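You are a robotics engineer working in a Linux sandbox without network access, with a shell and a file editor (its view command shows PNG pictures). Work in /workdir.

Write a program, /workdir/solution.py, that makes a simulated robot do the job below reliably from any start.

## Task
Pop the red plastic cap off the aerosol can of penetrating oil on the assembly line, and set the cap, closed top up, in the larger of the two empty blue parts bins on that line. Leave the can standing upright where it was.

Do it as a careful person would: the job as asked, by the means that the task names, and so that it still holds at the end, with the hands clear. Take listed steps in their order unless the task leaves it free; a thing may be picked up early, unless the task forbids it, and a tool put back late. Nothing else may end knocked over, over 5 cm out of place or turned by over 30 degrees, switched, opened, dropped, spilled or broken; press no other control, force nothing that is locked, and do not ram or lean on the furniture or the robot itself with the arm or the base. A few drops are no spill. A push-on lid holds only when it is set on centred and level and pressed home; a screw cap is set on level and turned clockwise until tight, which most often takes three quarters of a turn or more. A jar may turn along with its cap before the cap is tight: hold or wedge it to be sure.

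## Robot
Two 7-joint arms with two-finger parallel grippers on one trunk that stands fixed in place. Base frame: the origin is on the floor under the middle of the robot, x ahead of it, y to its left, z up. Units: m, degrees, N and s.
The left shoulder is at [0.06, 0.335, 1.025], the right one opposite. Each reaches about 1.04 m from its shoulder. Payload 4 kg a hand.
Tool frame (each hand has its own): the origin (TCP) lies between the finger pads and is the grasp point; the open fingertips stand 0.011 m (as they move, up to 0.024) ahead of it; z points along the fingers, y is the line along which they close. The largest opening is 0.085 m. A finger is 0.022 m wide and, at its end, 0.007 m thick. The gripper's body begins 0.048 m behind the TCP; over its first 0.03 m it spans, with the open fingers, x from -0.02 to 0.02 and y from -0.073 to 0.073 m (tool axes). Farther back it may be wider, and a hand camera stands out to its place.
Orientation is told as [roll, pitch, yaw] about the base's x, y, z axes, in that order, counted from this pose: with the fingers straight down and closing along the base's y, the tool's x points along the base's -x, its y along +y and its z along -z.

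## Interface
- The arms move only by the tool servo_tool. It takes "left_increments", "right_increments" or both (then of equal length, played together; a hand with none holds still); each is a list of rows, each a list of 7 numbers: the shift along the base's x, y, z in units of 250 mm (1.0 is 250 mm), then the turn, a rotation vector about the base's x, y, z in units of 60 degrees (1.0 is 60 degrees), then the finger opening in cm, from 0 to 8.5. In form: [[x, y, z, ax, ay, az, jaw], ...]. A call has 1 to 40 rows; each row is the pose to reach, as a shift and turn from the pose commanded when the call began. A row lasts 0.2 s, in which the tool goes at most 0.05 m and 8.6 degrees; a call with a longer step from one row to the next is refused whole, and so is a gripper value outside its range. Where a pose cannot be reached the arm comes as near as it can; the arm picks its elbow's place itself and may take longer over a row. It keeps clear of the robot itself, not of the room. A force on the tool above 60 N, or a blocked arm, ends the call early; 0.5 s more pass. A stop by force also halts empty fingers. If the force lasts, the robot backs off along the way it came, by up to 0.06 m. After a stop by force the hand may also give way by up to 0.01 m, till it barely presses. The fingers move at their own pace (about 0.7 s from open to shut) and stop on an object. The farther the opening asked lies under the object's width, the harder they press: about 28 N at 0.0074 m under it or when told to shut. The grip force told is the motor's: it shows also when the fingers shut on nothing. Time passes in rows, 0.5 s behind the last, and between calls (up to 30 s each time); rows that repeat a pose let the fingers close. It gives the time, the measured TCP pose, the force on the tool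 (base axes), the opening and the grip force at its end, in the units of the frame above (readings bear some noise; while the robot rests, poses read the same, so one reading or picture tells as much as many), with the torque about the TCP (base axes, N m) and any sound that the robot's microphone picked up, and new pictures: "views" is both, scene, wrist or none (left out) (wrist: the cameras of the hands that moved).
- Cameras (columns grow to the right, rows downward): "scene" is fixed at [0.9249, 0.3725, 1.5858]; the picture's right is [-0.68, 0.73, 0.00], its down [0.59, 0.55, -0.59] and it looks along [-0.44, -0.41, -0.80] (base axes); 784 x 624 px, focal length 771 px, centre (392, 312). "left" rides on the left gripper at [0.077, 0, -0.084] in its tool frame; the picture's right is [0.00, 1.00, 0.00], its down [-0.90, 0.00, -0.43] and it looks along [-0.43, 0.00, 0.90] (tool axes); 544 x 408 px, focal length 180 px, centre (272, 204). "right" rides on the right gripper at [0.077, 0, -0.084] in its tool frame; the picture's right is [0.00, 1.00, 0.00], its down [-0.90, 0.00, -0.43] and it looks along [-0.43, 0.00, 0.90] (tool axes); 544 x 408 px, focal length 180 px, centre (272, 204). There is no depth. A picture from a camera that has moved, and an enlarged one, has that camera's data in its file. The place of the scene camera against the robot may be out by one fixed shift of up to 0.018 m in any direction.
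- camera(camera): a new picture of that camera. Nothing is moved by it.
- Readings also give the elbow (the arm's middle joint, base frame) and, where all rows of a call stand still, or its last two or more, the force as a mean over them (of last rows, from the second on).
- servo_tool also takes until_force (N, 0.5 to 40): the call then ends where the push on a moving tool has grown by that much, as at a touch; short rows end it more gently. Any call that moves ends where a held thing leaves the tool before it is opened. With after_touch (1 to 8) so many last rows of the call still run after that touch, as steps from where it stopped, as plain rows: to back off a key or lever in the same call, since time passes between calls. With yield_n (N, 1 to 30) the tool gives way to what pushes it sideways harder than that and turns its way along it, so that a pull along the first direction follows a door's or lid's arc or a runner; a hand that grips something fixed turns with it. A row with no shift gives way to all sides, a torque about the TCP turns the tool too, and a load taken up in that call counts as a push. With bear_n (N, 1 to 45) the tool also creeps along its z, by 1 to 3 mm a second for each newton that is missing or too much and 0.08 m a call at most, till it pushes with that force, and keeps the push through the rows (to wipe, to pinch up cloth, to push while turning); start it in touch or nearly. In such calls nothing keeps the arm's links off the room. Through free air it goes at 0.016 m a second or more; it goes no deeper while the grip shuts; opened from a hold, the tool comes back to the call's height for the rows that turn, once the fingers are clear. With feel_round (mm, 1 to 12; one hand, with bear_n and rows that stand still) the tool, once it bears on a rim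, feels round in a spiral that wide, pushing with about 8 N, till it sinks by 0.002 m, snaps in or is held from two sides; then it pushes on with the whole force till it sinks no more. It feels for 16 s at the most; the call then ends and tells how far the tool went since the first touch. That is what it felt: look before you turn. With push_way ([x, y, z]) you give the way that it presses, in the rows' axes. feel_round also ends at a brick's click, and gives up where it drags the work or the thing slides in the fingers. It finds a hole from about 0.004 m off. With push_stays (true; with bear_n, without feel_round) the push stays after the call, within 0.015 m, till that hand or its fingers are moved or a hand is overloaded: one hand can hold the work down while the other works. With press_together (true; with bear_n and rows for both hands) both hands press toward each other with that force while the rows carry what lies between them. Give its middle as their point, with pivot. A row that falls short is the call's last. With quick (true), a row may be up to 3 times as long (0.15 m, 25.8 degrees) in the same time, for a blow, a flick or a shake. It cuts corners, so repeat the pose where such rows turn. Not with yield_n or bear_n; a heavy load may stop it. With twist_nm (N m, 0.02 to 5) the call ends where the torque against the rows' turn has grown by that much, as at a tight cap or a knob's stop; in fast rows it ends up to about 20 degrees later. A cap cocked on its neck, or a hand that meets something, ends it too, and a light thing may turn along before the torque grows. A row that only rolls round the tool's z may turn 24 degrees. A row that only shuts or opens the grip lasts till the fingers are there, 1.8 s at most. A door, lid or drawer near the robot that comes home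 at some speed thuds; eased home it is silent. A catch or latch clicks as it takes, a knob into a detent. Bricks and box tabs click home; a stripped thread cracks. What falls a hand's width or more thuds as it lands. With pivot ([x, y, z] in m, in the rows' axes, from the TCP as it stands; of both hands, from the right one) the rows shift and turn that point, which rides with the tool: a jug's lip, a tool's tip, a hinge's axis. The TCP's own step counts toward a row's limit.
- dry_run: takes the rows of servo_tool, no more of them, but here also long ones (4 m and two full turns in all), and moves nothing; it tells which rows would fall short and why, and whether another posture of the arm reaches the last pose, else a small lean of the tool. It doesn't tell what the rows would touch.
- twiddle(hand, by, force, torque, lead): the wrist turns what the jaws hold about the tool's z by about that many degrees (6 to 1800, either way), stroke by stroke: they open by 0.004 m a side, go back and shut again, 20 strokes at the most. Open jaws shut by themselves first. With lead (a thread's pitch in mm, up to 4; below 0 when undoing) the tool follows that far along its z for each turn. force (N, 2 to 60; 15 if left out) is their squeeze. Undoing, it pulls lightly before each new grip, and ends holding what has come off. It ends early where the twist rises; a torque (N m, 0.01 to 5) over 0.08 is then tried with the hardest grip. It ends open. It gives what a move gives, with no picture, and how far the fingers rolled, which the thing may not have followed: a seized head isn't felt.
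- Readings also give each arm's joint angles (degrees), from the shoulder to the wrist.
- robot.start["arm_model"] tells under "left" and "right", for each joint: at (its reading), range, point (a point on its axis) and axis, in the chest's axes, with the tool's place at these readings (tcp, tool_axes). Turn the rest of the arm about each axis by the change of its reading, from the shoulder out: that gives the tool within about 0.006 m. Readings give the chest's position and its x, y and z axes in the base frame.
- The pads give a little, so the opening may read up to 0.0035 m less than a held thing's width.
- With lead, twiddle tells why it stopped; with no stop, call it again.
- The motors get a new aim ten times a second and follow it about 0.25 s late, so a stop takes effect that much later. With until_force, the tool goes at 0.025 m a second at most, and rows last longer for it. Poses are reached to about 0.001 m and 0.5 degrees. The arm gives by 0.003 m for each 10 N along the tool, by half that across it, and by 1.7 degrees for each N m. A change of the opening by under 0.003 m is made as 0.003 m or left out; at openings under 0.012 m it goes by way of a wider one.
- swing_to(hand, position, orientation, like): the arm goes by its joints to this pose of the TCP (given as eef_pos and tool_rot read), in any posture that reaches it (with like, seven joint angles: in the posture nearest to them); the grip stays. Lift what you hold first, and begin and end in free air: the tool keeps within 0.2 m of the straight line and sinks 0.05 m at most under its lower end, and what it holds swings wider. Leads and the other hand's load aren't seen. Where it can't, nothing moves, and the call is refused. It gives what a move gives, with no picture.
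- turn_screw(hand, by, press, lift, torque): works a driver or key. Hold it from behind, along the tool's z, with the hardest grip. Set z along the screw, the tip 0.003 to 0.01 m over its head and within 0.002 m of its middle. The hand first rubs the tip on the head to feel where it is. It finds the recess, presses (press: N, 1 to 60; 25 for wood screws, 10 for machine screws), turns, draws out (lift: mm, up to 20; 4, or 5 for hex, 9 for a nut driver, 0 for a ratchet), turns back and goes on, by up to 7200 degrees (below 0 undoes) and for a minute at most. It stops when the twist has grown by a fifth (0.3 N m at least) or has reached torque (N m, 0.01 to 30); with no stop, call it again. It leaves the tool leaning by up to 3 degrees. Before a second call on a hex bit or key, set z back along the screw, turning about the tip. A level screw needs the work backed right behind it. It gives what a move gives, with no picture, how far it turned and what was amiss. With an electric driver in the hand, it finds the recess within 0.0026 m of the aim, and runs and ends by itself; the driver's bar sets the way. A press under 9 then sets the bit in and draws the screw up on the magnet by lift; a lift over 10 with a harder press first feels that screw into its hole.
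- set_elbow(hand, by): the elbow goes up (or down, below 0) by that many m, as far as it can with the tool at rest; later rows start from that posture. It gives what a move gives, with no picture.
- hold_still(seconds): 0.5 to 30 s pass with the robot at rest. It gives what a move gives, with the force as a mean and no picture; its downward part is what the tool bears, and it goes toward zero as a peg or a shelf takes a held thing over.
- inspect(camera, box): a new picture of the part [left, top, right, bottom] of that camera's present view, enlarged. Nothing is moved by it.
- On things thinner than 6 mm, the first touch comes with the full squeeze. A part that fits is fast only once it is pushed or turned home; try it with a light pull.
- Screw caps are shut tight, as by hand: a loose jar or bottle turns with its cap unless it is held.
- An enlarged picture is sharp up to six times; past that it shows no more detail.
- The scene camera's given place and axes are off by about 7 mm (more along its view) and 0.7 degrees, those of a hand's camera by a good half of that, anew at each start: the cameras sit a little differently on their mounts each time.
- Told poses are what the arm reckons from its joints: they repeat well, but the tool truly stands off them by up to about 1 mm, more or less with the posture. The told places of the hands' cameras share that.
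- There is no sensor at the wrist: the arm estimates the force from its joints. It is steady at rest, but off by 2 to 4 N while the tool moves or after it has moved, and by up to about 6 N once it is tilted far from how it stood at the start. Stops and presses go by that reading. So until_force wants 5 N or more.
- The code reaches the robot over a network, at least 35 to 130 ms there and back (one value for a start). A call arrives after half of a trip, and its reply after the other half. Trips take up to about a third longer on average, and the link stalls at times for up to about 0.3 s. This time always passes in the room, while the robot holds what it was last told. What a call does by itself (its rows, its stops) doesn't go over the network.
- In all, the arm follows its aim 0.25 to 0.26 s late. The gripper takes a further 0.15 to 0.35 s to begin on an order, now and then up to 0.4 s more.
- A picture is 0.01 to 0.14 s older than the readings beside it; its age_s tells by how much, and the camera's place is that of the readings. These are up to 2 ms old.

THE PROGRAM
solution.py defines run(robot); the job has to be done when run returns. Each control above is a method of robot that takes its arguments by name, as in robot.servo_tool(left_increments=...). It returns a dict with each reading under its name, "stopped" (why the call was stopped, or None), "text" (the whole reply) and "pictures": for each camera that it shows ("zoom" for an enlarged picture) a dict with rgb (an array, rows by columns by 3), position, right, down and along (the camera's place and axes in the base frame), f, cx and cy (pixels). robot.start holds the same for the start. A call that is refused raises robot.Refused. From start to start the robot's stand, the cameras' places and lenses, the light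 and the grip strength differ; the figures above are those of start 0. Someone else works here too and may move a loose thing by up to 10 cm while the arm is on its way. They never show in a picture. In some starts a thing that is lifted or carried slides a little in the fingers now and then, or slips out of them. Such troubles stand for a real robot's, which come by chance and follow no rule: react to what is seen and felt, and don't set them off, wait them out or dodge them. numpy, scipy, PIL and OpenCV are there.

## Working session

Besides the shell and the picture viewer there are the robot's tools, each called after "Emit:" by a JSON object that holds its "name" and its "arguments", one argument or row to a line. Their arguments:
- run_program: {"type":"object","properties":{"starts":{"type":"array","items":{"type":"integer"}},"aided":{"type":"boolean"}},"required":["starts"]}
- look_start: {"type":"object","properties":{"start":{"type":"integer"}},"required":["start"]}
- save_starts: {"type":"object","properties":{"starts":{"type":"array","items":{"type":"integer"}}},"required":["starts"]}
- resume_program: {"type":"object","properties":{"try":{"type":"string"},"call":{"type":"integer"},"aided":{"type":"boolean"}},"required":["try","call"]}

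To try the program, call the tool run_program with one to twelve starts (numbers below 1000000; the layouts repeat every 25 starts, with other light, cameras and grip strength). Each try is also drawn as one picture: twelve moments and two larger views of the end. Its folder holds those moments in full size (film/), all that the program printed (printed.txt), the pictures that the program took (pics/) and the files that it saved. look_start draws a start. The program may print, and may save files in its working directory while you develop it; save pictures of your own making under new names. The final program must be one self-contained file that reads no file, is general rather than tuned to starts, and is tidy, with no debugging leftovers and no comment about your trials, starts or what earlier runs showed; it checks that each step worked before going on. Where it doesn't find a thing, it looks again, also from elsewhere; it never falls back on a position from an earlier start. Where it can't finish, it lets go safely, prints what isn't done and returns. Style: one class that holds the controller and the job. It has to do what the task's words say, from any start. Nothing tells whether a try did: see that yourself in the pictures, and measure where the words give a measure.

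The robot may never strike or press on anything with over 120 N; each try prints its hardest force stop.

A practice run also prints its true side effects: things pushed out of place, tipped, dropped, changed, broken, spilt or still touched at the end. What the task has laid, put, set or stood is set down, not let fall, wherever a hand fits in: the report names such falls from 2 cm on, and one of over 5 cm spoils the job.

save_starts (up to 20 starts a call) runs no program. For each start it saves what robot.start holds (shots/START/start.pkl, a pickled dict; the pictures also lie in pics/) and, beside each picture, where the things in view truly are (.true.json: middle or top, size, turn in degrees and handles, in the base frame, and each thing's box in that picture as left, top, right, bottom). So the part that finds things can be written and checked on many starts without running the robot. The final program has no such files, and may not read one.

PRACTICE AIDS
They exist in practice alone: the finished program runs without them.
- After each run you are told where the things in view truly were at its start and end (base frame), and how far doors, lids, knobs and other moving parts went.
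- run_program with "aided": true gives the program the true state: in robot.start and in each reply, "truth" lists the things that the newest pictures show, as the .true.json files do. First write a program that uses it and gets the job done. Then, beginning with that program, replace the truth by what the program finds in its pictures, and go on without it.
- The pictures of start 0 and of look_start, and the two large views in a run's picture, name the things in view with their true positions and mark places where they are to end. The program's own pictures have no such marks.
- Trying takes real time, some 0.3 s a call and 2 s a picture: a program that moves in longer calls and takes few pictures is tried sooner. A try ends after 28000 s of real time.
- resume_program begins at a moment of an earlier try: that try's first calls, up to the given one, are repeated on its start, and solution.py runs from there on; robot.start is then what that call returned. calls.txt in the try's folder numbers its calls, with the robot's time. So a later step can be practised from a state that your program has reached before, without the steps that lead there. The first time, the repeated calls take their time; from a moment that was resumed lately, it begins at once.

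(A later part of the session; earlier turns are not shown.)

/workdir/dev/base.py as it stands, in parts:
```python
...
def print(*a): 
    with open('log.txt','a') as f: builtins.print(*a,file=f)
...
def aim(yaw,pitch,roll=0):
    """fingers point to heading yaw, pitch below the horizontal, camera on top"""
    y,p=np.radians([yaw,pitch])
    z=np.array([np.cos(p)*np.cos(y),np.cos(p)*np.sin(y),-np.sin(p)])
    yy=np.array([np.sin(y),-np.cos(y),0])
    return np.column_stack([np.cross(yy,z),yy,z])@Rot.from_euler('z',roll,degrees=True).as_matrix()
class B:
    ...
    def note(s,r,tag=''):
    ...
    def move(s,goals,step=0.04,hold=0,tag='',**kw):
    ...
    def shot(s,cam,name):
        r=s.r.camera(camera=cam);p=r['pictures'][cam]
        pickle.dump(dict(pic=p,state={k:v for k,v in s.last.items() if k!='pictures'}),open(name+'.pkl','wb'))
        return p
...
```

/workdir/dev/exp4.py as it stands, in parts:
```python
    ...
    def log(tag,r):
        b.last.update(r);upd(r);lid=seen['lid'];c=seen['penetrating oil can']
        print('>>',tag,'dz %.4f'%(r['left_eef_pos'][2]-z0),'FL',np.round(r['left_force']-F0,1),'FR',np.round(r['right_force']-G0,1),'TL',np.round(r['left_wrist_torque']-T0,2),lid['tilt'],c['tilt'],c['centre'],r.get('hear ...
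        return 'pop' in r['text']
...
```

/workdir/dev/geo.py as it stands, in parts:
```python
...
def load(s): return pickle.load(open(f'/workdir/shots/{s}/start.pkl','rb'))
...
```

View /workdir/dev/m.png

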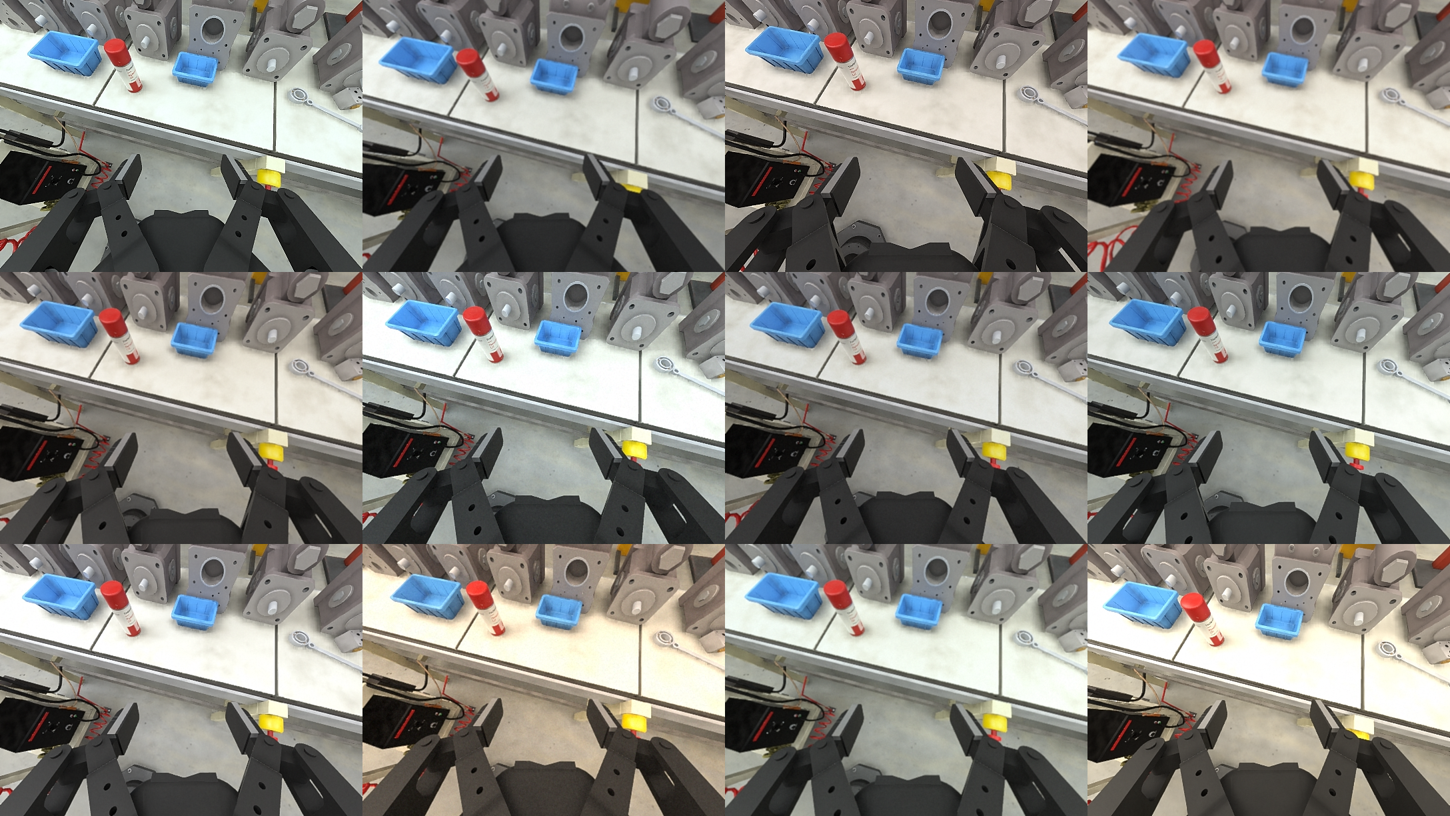

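```bash
cd /workdir; cat > dev/vis.py <<'E'
import cv2, numpy as np
from scipy.optimize import least_squares
UP=np.array([0.,0.,1.])
CAP_R,CAP_H=0.033,0.046
def unit(v): return v/np.linalg.norm(v)
def project(pic,points):
    d=points-pic['position']
    scale=pic['f']/np.maximum(d@pic['along'],0.01)
    return np.stack([pic['cx']+scale*(d@pic['right']),pic['cy']+scale*(d@pic['down'])],-1)
def sight(pic,pixel):
    return pic['along']+(pic['right']*(pixel[0]-pic['cx'])+pic['down']*(pixel[1]-pic['cy']))/pic['f']
def on_level(pic,pixel,z):
    d=sight(pic,pixel);return pic['position']+d*(z-pic['position'][2])/min(d[2],-1e-3)
def masks(pic,colour):
    rgb=cv2.resize(cv2.GaussianBlur(pic['rgb'].astype(np.float32),(0,0),0.6),None,fx=2,fy=2)
    r,g,b=rgb.transpose(2,0,1)
    if colour=='red':
        strength=r-(g+b)/2;mask=(r-np.maximum(g,b)>0.22*r+8)&(g-b<0.25*strength+6)
    else:
        strength=b-r;mask=(strength>0.2*b+10)&(g>r+0.2*strength)&(b>g)
    mask&=strength>0.45*cv2.dilate(strength,np.ones((7,7)))
    other=(b-r>0.2*b+10) if colour=='red' else (r-np.maximum(g,b)>0.22*r+8)
    hidden=(rgb.max(2)<100)&(np.ptp(rgb,axis=2)<22)
    if colour!='red': hidden|=other
    hidden[:2]=hidden[-2:]=hidden[:,:2]=hidden[:,-2:]=True
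    return mask.astype(np.uint8),cv2.dilate(hidden.astype(np.uint8),np.ones((9,9)))
def outside(hull,points):
    edges=np.roll(hull,-1,0)-hull
    normals=edges[:,::-1]*[1,-1]/np.maximum(np.linalg.norm(edges,axis=1),1e-9)[:,None]
    return (points@normals.T-(hull*normals).sum(1)).max(1)
def hull_of(points):
    return points[cv2.convexHull(points.astype(np.float32),returnPoints=False).ravel()]
def blobs(pic,colour):
    mask,hidden=masks(pic,colour);found=[]
    for c in cv2.findContours(cv2.morphologyEx(mask,cv2.MORPH_OPEN,np.ones((3,3))),cv2.RETR_EXTERNAL,cv2.CHAIN_APPROX_NONE)[0]:
        area=cv2.contourArea(c)/4
        if area<120: continue
        c=c[:,0];pts=(c+0.5)/2;hull=hull_of(pts)
        keep=(outside(hull,pts)>-1.2)&(hidden[c[:,1],c[:,0]]==0)
        if keep.sum()<30: continue
        found.append(dict(pic=pic,area=area,hull=hull,middle=pts.mean(0),edge=pts[keep][::max(1,keep.sum()//80)],seen=keep.mean()))
    return found
PROFILE=[(0.033,-0.023),(0.0325,0.018),(0.029,0.023)]
def cap_points(centre,axis=UP,prof=None):
    u=unit(np.cross(axis,[0.3,0.5,0.81]));a=np.linspace(0,2*np.pi,40,endpoint=False)[:,None]
    ring=np.cos(a)*u+np.sin(a)*np.cross(axis,u)
    return np.vstack([centre+r*ring+h*axis for r,h in prof or PROFILE])
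def bin_points(x,y,yaw,L,W,table,H,lip=0.012,inset=0.02):
    c,s=np.cos(yaw),np.sin(yaw);out=[]
    for i,z,rad in ((0,H,0.01),(0,H-lip,0.01),(inset,0,0.006)):
        for sx in(-1,1):
            for sy in(-1,1):
                for a in (0,np.pi/4,np.pi/2):
                    px,py=sx*(L/2-i-rad+rad*np.cos(a)),sy*(W/2-i-rad+rad*np.sin(a))
                    out.append([x+c*px-s*py,y+s*px+c*py,table+z])
    return np.array(out)
def fit(views,shape,guess,spread):
    guess=np.array(guess,float)
    def misfit(p):
        pts=shape(p)
        return np.concatenate([outside(hull_of(project(b['pic'],pts)),b['edge'])+0.2 for b in views])
    p=guess
    for scale in (5.0,0.7):
        p=least_squares(lambda q:np.r_[misfit(q),(q-guess)/spread],p,x_scale=np.array(spread),loss='soft_l1',f_scale=scale,max_nfev=25).x
    return p,np.abs(misfit(p)).mean()
def cap_guess(b):
    d=sight(b['pic'],b['middle'])
    return b['pic']['position']+d*b['pic']['f']*np.sqrt(0.0037*np.linalg.norm(d)/b['area'])
E
cat > dev/t1.py <<'E'
import sys,glob,pickle,time;sys.path.insert(0,'dev')
from vis import *
def tr(k,n): 
    l=[t for t in k['truth'] if t['name']==n];return l
for name in ('a_survey_left','a_survey_right','b_pre_left','b_pre_right','c_near_right','e_near_left','f_at_left','g_grip_left','h_up_left'):
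    E=[];R=[];O=[];t0=time.time();n=0
    for f in sorted(glob.glob(f'runs/01[567]_start*/{name}.pkl')):
        k=pickle.load(open(f,'rb'));pic=k['pic'];true=np.array(tr(k,'lid')[0]['centre']);n+=1
        res=[]
        for b in blobs(pic,'red'):
            p,e=fit([b],lambda q:cap_points(q),cap_guess(b),[.1,.1,.1]);res.append((np.linalg.norm(p-true),p,e,b))
        res.sort(key=lambda r:r[0])
        if not res or res[0][0]>0.04: print('miss',f,res and res[0][:3]);continue
        E.append(res[0][1]-true);R.append(res[0][2]/np.sqrt(res[0][3]['area']))
        O+=[(round(r[2]/np.sqrt(r[3]['area']),4),r[1].round(2).tolist()) for r in res[1:]]
    E=np.array(E)*1000
    print(name,len(E),'mean',E.mean(0).round(1),'sd',E.std(0).round(1),'max',abs(E).max(0).round(1),'res',np.round([np.mean(R),np.max(R)],4),'others',sorted(O)[:3],'t %.2f'%((time.time()-t0)/n))
E
python3 dev/t1.py
```

```text
a_survey_left 36 mean [ 2.7 -0.8 -2.2] sd [4.  2.6 6.5] max [10.5  6.8 15.1] res [0.0089 0.0116] others [(np.float64(0.0304), [0.54, 0.39, 0.6]), (np.float64(0.0612), [0.5, 0.41, 0.54]), (np.float64(0.0635), [0.53, 0.4, 0.59])] t 0.12
a_survey_right 36 mean [ 1.8  1.8 -1. ] sd [4.4 4.5 6.3] max [10.1 10.2 14.5] res [0.0087 0.0114] others [(np.float64(0.0058), [1.77, -0.97, 0.78]), (np.float64(0.0059), [1.45, -0.77, 0.89]), (np.float64(0.006), [1.84, -1.0, 0.77])] t 0.15
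b_pre_left 36 mean [ 4.5 -1.1 -7.5] sd [3.3 2.4 6.5] max [11.4  5.  20.3] res [0.0055 0.0084] others [(np.float64(0.0592), [0.68, 0.3, 0.66]), (np.float64(0.0602), [0.79, 0.15, 1.11]), (np.float64(0.112), [0.78, 0.17, 1.06])] t 0.11
b_pre_right 36 mean [1.9 0.6 0.9] sd [3.9 3.6 3.9] max [10.4  6.7 12.5] res [0.0042 0.0054] others [(np.float64(0.0118), [0.36, 0.56, -0.07]), (np.float64(0.021), [0.63, 0.16, 0.67]), (np.float64(0.021), [0.66, 0.13, 0.73])] t 0.14
c_near_right 12 mean [1.8 0.9 1.7] sd [5.  4.  4.5] max [11.3  7.  13.5] res [0.0038 0.005 ] others [(np.float64(0.0179), [0.69, 0.18, 0.63]), (np.float64(0.0195), [0.55, 0.34, 0.33]), (np.float64(0.08), [0.95, 0.14, 0.69])] t 0.12
e_near_left 12 mean [ 2.7  0.1 -6.7] sd [2.9 2.3 5.6] max [ 7.7  5.  17.3] res [0.0045 0.0066] others [] t 0.11
f_at_left 12 mean [ 1.4  0.3 -5. ] sd [2.5 2.2 4.9] max [ 5.6  5.3 15.2] res [0.0017 0.0021] others [] t 0.11
g_grip_left 12 mean [ 1.8  0.2 -5.3] sd [2.4 2.2 5. ] max [ 5.7  5.2 15.8] res [0.0016 0.0021] others [] t 0.11
h_up_left 34 mean [ 0.7 -0.1 -2.9] sd [2.8 2.4 5.2] max [ 6.4  5.2 16. ] res [0.0015 0.0021] others [] t 0.11
```

```bash
cd /workdir; cat > dev/t2.py <<'E'
import sys,glob,pickle,time;sys.path.insert(0,'dev')
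from vis import *
from scipy.spatial.transform import Rotation as Rot
from PIL import Image
R0=np.diag([-1.,1.,-1.])
def pose(k,h): return np.array(k['state'][h+'_eef_pos']),Rot.from_euler('xyz',k['state'][h+'_tool_rot'],degrees=True).as_matrix()@R0
if __name__=='__main__':
    tiles=[]
    for f,h in (('runs/015_start4/b_pre_right.pkl','right'),('runs/016_start26/b_pre_left.pkl','left'),('runs/016_start29/a_survey_right.pkl','right')):
        k=pickle.load(open(f,'rb'));pic=k['pic'];p,R=pose(k,h)
        c=project(pic,p[None])[0].astype(int);x0,y0=c[0]-150,c[1]-50
        im=cv2.resize(np.clip(pic['rgb'][y0:y0+110,x0:x0+300].astype(float)*1.3,0,255).astype(np.uint8),None,fx=5,fy=5,interpolation=cv2.INTER_CUBIC)
        for s in(-1,1):
            for y in(0.0425,0.0495):
                P=np.array([[.011,s*y,-.026],[.011,s*y,.011],[-.011,s*y,.011],[-.011,s*y,-.026]])
                uv=(project(pic,p+P@R.T)-[x0,y0])*5
                cv2.polylines(im,[uv.astype(np.int32)],False,(0,255,0),1)
        tiles.append(im)
    Image.fromarray(np.vstack(tiles)).save('dev/m.png')
    C=[]
    for f in sorted(glob.glob('runs/01[567]_start*/a_survey_left.pkl')):
        k=pickle.load(open(f,'rb'));pic=k['pic'];p,R=pose(k,'left');C.append([*(R.T@(pic['position']-p)),*(R.T@pic['along']),pic['f']])
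    print(np.min(C,0).round(3),np.max(C,0).round(3))
E
python3 dev/t2.py
```

```text
[ 7.500e-02 -1.000e-03 -8.500e-02 -4.330e-01 -2.000e-03  9.010e-01
  1.802e+02] [ 7.700e-02  1.000e-03 -8.200e-02 -4.280e-01  2.000e-03  9.040e-01
  1.802e+02]
```

View /workdir/dev/m.png

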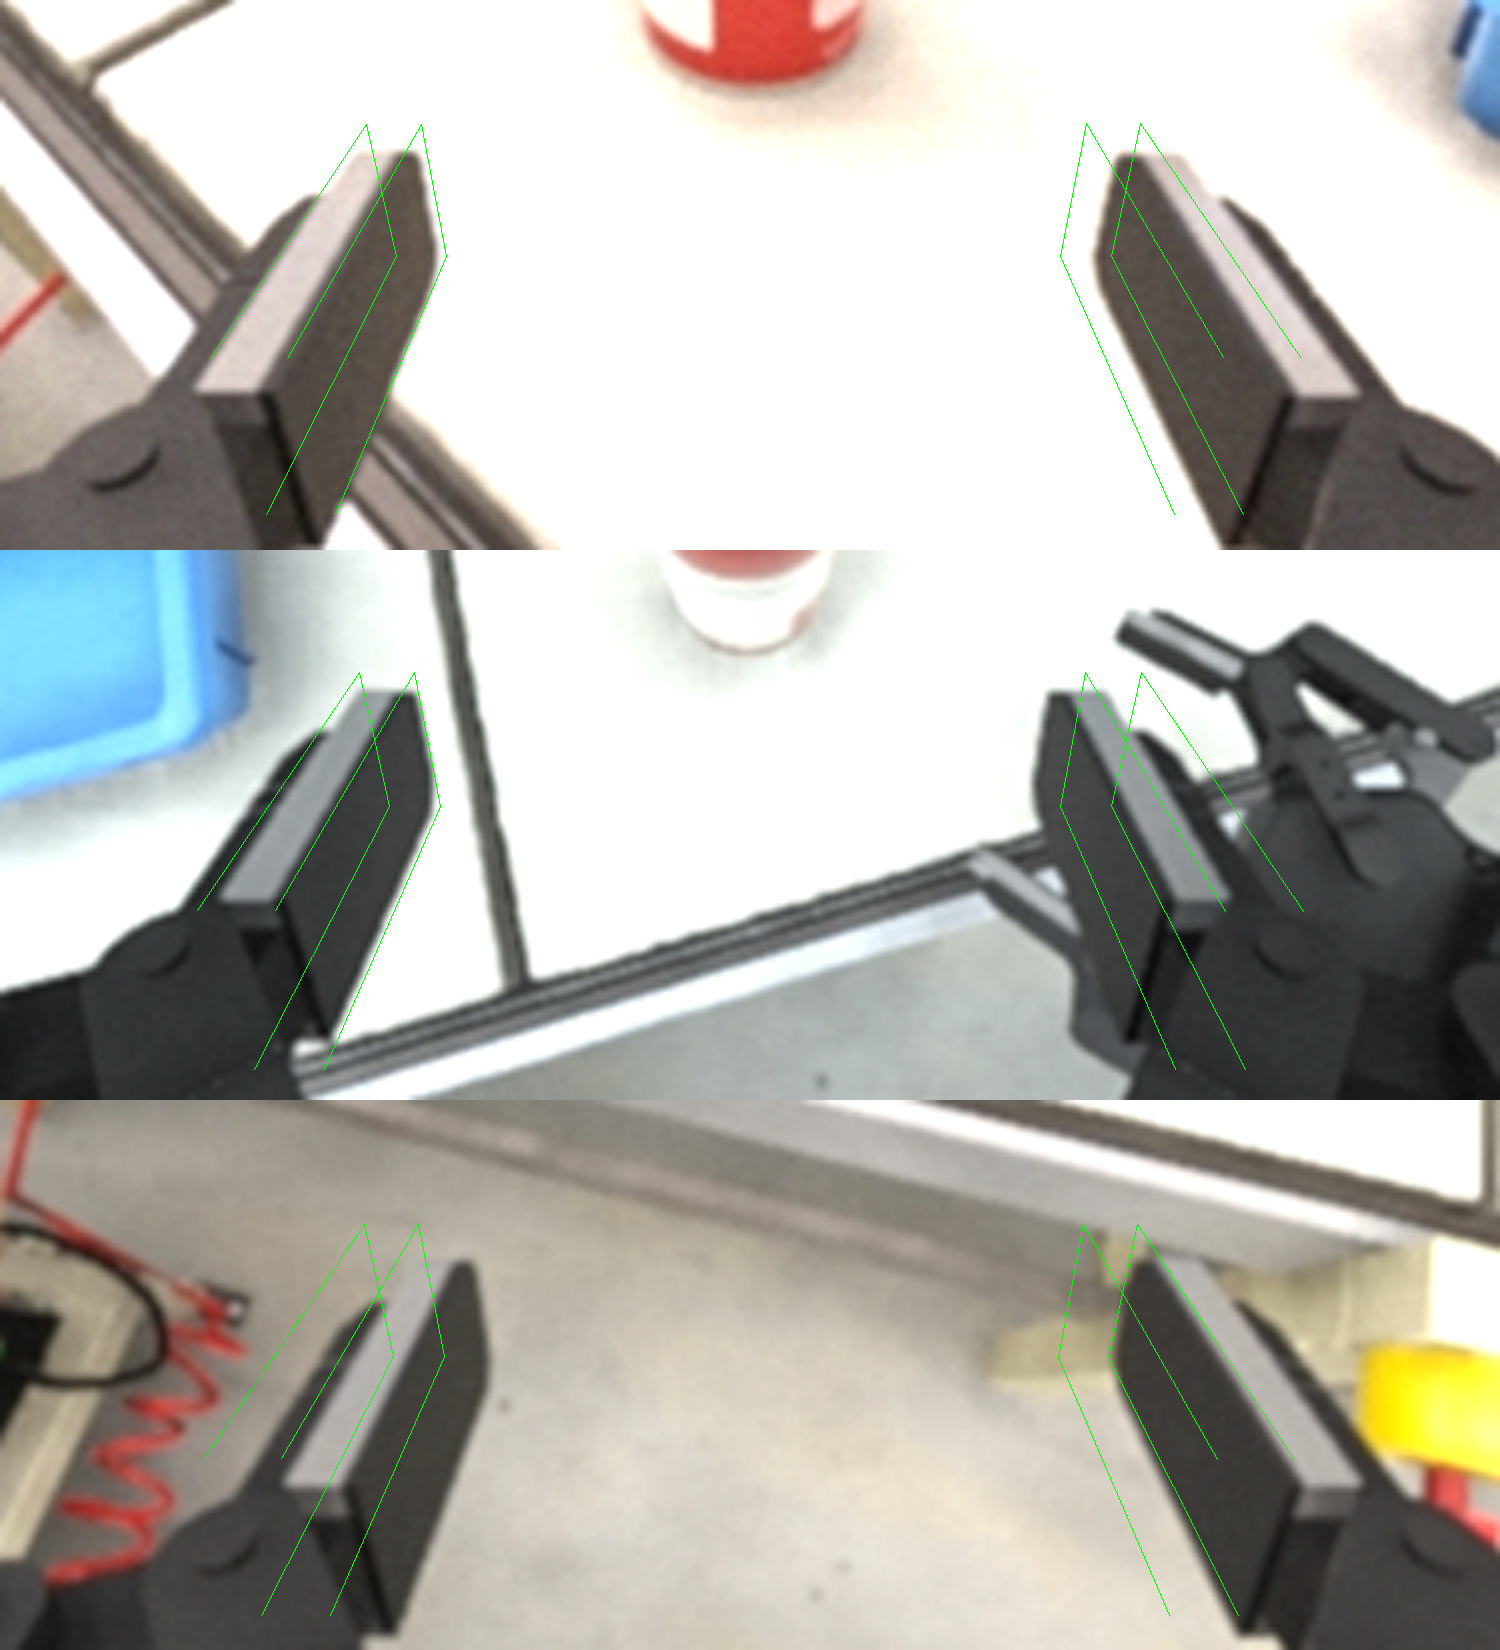

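```bash
cd /workdir; cat >> dev/vis.py <<'E'
from scipy.ndimage import map_coordinates
def mount_error(pics,tcp,R,X0=-0.011,X1=0.011,Y=0.0425,Z0=-0.0265,Z1=0.011):
    pic=pics[-1]
    image=cv2.GaussianBlur(np.mean([np.log(p['rgb'].mean(2)+20) for p in pics],0).astype(np.float32),(0,0),0.6)
    bright,dark=[],[]
    for s in(-1,1):
        for a,b,step in (([X0,Y,Z0+.008],[X0,Y,Z1-.002],[0,-.0008,0]),([X0+.002,Y,Z1],[X1-.003,Y,Z1],[0,-.0008,0]),([X1,Y+.001,Z0+.002],[X1,Y+.001,Z1-.004],[0,.0007,0]),([X1,Y+.002,Z0],[X1,Y+.006,Z0],[0,0,.0006])):
            line=np.linspace(a,b,6)
            bright.append((line+step)*[1,s,1]);dark.append((line-step)*[1,s,1])
    probes=tcp+np.array([np.vstack(bright),np.vstack(dark)])@R.T
    best=np.zeros(3)
    for reach,n in ((0.018,31),(0.0015,13)):
        g=np.linspace(-reach,reach,n)
        shifts=best+np.stack(np.meshgrid(g,g,g),-1).reshape(-1,3)
        uv=project(pic,probes-(shifts@R.T)[:,None,None])-0.5
        v=map_coordinates(image,[uv[...,1],uv[...,0]],order=1,mode='nearest')
        score=np.tanh((v[:,0]-v[:,1])/0.5).mean(1)
        best=shifts[score.argmax()]
    return best,score.max()
E
cat > dev/t3.py <<'E'
import sys,glob,pickle,time;sys.path.insert(0,'dev')
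from vis import *
from t2 import pose
out={}
for d in sorted(glob.glob('runs/01[567]_start*')):
    for h in('left','right'):
        a=pickle.load(open(f'{d}/a_survey_{h}.pkl','rb'));b=pickle.load(open(f'{d}/b_pre_{h}.pkl','rb'))
        t=time.time()
        e1,s1=mount_error([a['pic']],*pose(a,h));e2,s2=mount_error([a['pic'],b['pic']],*pose(b,h))
        out[d,h]=e2
        if abs(e1-e2).max()>0.001 or min(s1,s2)<0.5: print(d,h,(e1*1000).round(1),round(s1,2),(e2*1000).round(1),round(s2,2),round(time.time()-t,2))
E=np.array(list(out.values()))*1000;print(E.mean(0),E.std(0),abs(E).max(0))
pickle.dump(out,open('dev/mount.pkl','wb'))
E
python3 dev/t3.py
cat > dev/t4.py <<'E'
import sys,glob,pickle,time;sys.path.insert(0,'dev')
from vis import *
from t2 import pose
M=pickle.load(open('dev/mount.pkl','rb'))
data=[]
for name in ('a_survey_left','a_survey_right','b_pre_left','b_pre_right','c_near_right','e_near_left','f_at_left','h_up_left'):
    h=name.split('_')[-1]
    for f in sorted(glob.glob(f'runs/01[567]_start*/{name}.pkl')):
        k=pickle.load(open(f,'rb'));pic=k['pic'];true=np.array([t for t in k['truth'] if t['name']=='lid'][0]['centre'])
        R=pose(k,h)[1];pic['position']=pic['position']+R@M[f.rsplit('/',1)[0],h]
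        b=min(blobs(pic,'red'),key=lambda b:np.linalg.norm(b['middle']-project(pic,true[None])[0]));del pic['rgb']
        data.append((name,b,true,R))
pickle.dump(data,open('dev/capdata.pkl','wb'))
def res(p):
    prof=[(p[0],-0.023),(p[1],p[2]),(p[3],0.023)];out=[]
    for name,b,true,R in data:
        pts=cap_points(true+R@p[4:7],prof=prof)
        out.append((outside(hull_of(project(b['pic'],pts)),b['edge'])+0.2)*np.linalg.norm(true-b['pic']['position'])/180*1000)
    return np.concatenate(out)
p=least_squares(res,[.033,.0325,.018,.029,0,0,0],x_scale=.001,loss='soft_l1').x;print(p.round(4))
prof=[(p[0],-0.023),(p[1],p[2]),(p[3],0.023)]
for name in dict.fromkeys(d[0] for d in data):
    E=np.array([fit([b],lambda q:cap_points(q,prof=prof),cap_guess(b),[.1]*3)[0]-true-R@p[4:7] for n,b,true,R in data if n==name])*1000
    print(name,len(E),'mean',E.mean(0).round(1),'sd',E.std(0).round(1),'max',abs(E).max(0).round(1))
E
python3 dev/t4.py
```

```text
runs/015_start2 right [ 0.  -1.9  2.9] 0.9 [ 2.6 -1.9  1.9] 0.91 0.43
runs/015_start8 left [ 3.3 -0.7 -7.2] 0.76 [ 3.8  1.2 -7.7] 0.78 0.33
runs/016_start8 left [ 3.3 -0.7 -7.2] 0.76 [ 3.8  1.2 -7.7] 0.78 0.37
[-0.86527778 -0.23472222  0.35694444] [2.82757551 2.18882323 4.96989063] [ 9.6   6.25 17.25]
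[ 0.0318  0.0323  0.0173  0.0302 -0.001  -0.0002  0.0014]
a_survey_left 36 mean [-0.4  0.5  0.6] sd [2.5 2.1 2.8] max [5.5 3.8 7.1]
a_survey_right 36 mean [-1.4 -0.3  0.2] sd [2.7 3.5 2.7] max [6.2 9.3 5.9]
b_pre_left 36 mean [ 1.8 -0.8 -3.3] sd [1.3 0.9 2.1] max [4.5 2.9 9.8]
b_pre_right 36 mean [-1.4 -1.2  0.5] sd [1.1 1.1 1.1] max [3.8 3.5 3.4]
c_near_right 12 mean [-0.8 -0.4  0.3] sd [0.9 0.8 0.9] max [2.4 2.  2.1]
e_near_left 12 mean [-0.3 -0.6 -0.9] sd [0.7 0.7 1.3] max [1.7 2.  3. ]
f_at_left 12 mean [-0.4 -0.7 -0. ] sd [0.5 0.7 0.9] max [1.5 2.1 1.4]
h_up_left 34 mean [ 0.  -0.3  0.1] sd [0.5 0.8 0.9] max [1.2 2.6 1.9]
```

```bash
cd /workdir; cat > dev/t5.py <<'E'
import sys,glob,pickle,time;sys.path.insert(0,'dev')
from vis import *
from t2 import pose
M=pickle.load(open('dev/mount.pkl','rb'))
def load(f):
    h=f[:-4].split('_')[-1];k=pickle.load(open(f,'rb'));pic=k['pic'];R=pose(k,h)[1]
    pic['position']=pic['position']+R@(M[f.rsplit('/',1)[0],h]+[.001,0,-.0014]);return k,pic
if __name__=='__main__':
  for off,L,W,H in(([0.06,0.319],.16,.24,.075),([0.125,-0.235],.125,.17,.06)):
    data=[]
    for d in sorted(glob.glob('runs/016_start*')):
        k,_=load(d+'/a_survey_left.pkl');c=np.array([t for t in k['truth'] if t['name']=='lid'][0]['centre'])[:2]+off
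        for name in ('a_survey_left','a_survey_right','b_pre_left','b_pre_right'):
            k,pic=load(f'{d}/{name}.pkl')
            b=min(blobs(pic,'blue'),key=lambda b:np.linalg.norm(b['middle']-project(pic,np.r_[c,.82][None])[0]));data.append((b,c))
    def res(p): return np.concatenate([outside(hull_of(project(b['pic'],bin_points(*c,0,p[0],p[1],.78,p[2],p[3],p[4]))),b['edge'])+.2 for b,c in data])
    r=least_squares(res,[L,W,H,.012,.02],x_scale=.001,loss='soft_l1');print(r.x.round(4),abs(r.fun).mean())
  for name in ('a_survey_left','a_survey_right','b_pre_left','i_over_left','j_above_left','l_end_left'):
    E=[];O=[];t=time.time()
    for d in sorted(glob.glob('runs/01[567]_start*')):
        k,_=load(d+'/a_survey_left.pkl');c=np.array([t for t in k['truth'] if t['name']=='lid'][0]['centre'])[:2]+[.06,.319]
        try:k,pic=load(f'{d}/{name}.pkl')
        except FileNotFoundError: continue
        for b in blobs(pic,'blue'):
            g=on_level(pic,b['middle'],.82)
            p,e=fit([b],lambda q:bin_points(*q[:5],.78,q[5],.012,.018),[g[0],g[1],0,.15,.2,.07],[.1,.1,1,.1,.1,.03])
            if np.linalg.norm(p[:2]-c)<.05 and b['area']>2000:E.append([*(p[:2]-c)*1000,np.degrees(p[2]),*(p[3:]*1000),e*100,b['seen']*100])
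            elif np.linalg.norm(p[:2]-c-[.065,-.554])>.03:O.append((p.round(2).tolist(),round(e,1),int(b['area'])))
    E=np.array(E);print(name,len(E),'\n mean',E.mean(0).round(1),'\n sd',E.std(0).round(1),'\n max',abs(E).max(0).round(1),len(O),O[:3],round(time.time()-t))
E
python3 dev/t5.py
```

```text
[0.1602 0.2386 0.0744 0.0092 0.022 ] 1.1857002609241065
[0.1258 0.1705 0.0591 0.0098 0.0199] 1.2174428344412938
a_survey_left 36 
 mean [  5.5   0.4   0.3 160.6 240.9  72.1  31.5  80.7] 
 sd [ 3.7  2.3  0.3  2.3  2.   2.6 11.1 10.3] 
 max [ 13.4   5.    1.1 165.1 245.5  75.6  73.3  91.3] 0 [] 5
a_survey_right 36 
 mean [ 3.300e+00  5.200e+00 -2.000e-01  1.578e+02  2.394e+02  7.220e+01
  3.120e+01  6.300e+01] 
 sd [ 4.8  6.3  0.5  2.1  3.7  2.   6.8 13.4] 
 max [ 16.8  16.5   1.4 161.5 247.4  76.   53.1  79.7] 0 [] 5
b_pre_left 36 
 mean [  2.2   3.9  -0.3 161.2 239.9  70.2  25.8  88.7] 
 sd [2.5 4.  0.3 1.8 3.2 3.9 5.3 6.3] 
 max [  8.9  20.7   0.9 168.2 253.7  74.6  39.7  95.2] 0 [] 5
i_over_left 34 
 mean [-6.000e-01 -1.300e+00  1.000e-01  1.572e+02  2.360e+02  7.710e+01
  1.660e+01  6.580e+01] 
 sd [1.7 2.8 0.3 3.3 5.2 6.5 2.4 3.7] 
 max [  7.   14.4   0.8 162.7 245.   98.7  23.9  80. ] 24 [([1.02, -0.12, -1.1, 0.01, 0.2, 0.02], np.float64(2.9), 2312), ([0.97, -0.14, -1.3, 0.13, 0.17, 0.03], np.float64(2.1), 2339), ([0.9, -0.12, -1.92, -0.06, 0.16, 0.07], np.float64(8.8), 2339)] 6
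j_above_left 34 
 mean [ 9.200e+00 -2.000e-01  0.000e+00  1.356e+02  2.315e+02  7.920e+01
  1.660e+01  5.740e+01] 
 sd [2.6 0.8 0.3 3.1 5.9 4.5 2.8 1.3] 
 max [ 14.6   2.    0.8 150.3 248.8  88.6  25.8  59.4] 52 [([0.85, 0.29, 0.01, 0.12, 0.2, 0.07], np.float64(0.2), 1055), ([1.19, 0.31, 0.19, 0.12, 0.2, 0.07], np.float64(3.3), 163), ([0.79, 0.29, -0.0, 0.12, 0.2, 0.07], np.float64(0.2), 1058)] 6
l_end_left 34 
 mean [-2.000e-01 -2.000e-01  1.000e-01  1.570e+02  2.353e+02  7.730e+01
  1.590e+01  6.730e+01] 
 sd [1.2 0.8 0.3 2.8 4.3 4.4 1.5 1.6] 
 max [  2.6   2.1   0.7 161.2 241.6  94.1  18.8  69.6] 0 [] 4
```

```bash
cd /workdir; cat > dev/exp5.py <<'E'
def rpy(R): return Rot.from_matrix(R@R0).as_euler('xyz',degrees=True).tolist()
def run(robot):
    b=B(robot)
    for h,p,R in (('left',[0.64,0.2,1.08],aim(0,45)),('right',[0.60,-0.20,1.10],aim(15,45))):
        b.note(robot.swing_to(hand=h,position=p,orientation=rpy(R),like=[10,15,0,100,0,20,0]),'swing')
    b.move({'right':([0.60,-0.10,1.08],aim(90,-20))})
    b.jaw['left']=6.6
    b.move({'left':(None,None)},hold=2)
    b.shot('right','side')
    b.move({'left':([0.64,0.2,1.08],aim(0,45,90))})
    b.shot('right','r90')
    b.move({'left':([0.64,0.2,1.08],aim(0,45,0))})
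    b.move({'left':([0.64,0.2,1.08],aim(0,45,-90))})
    b.shot('right','r-90')
E
cat dev/base.py dev/exp5.py > solution.py
```

```text
(no output)
```

Emit:
{"name": "run_program", "arguments": {
  "starts": [7],
  "aided": true
}}

```text
start 7: the program ran to its end; ended at 33 s after 10 calls; force stops 0; side effects: none; picture: runs/018_start7/film.png
truly, at the start (base frame, m): penetrating oil can middle [0.94, 0.09, 0.861], turned 0.0 degrees
truly, at the end (base frame, m): penetrating oil can middle [0.94, 0.09, 0.861], turned 0.0 degrees; lid middle [0.94, 0.09, 0.933], turned 0.0 degrees
truly, parts that move: assembly line stop button slides from 0 (shut) to 10 (open) mm: 0 at the start, 0 to 0 on the way, 0 at the end
```

```bash
cd /workdir; cat > dev/t6.py <<'E'
import sys,glob,pickle,time,itertools;sys.path.insert(0,'dev')
from vis import *
from t2 import pose
from PIL import Image
M=pickle.load(open('dev/mount.pkl','rb'))
def boxes(w):
    tip=0.011+0.013*(1-(w/0.085)**2);h=w/2
    B=[([-.02,-h-.031,-.09],[.02,h+.031,-.035]),([-.038,-.045,-.3],[.038,.045,-.09]),([-.055,-.02,-.128],[0,.02,-.088]),([0,-.03,-.13],[.1,.03,-.07])]
    for s in(-1,1):
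        for x,t,z0,z1 in((.011,.008,tip-.038,tip),(.014,.02,-.035,tip-.015)):
            y=sorted([s*h,s*(h+t)]);B.append(([-x,y[0],z0],[x,y[1],z1]))
    return np.array(B)
tiles=[]
for n in('side','r90','r-90'):
    k=pickle.load(open(f'runs/018_start7/{n}.pkl','rb'));pic=k['pic']
    pic['position']=pic['position']+pose(k,'right')[1]@(M['runs/016_start7','right']+[.001,0,-.0014])
    p,R=pose(k,'left');c=project(pic,(p-0.08*R[:,2])[None])[0].astype(int);x0,y0=max(c[0]-65,0),max(c[1]-70,0)
    im=cv2.resize(pic['rgb'][y0:y0+140,x0:x0+130],None,fx=4,fy=4,interpolation=cv2.INTER_CUBIC);raw=im.copy()
    for lo,hi in boxes(0.066):
        P=np.array(list(itertools.product(*zip(lo,hi))))
        cv2.polylines(im,[hull_of((project(pic,p+P@R.T)-[x0,y0])*4).astype(np.int32)],True,(0,255,0),1)
    tiles.append(np.vstack([raw,im]))
Image.fromarray(np.hstack(tiles)).save('dev/m.png')
E
python3 dev/t6.py
```

```text
(no output)
```

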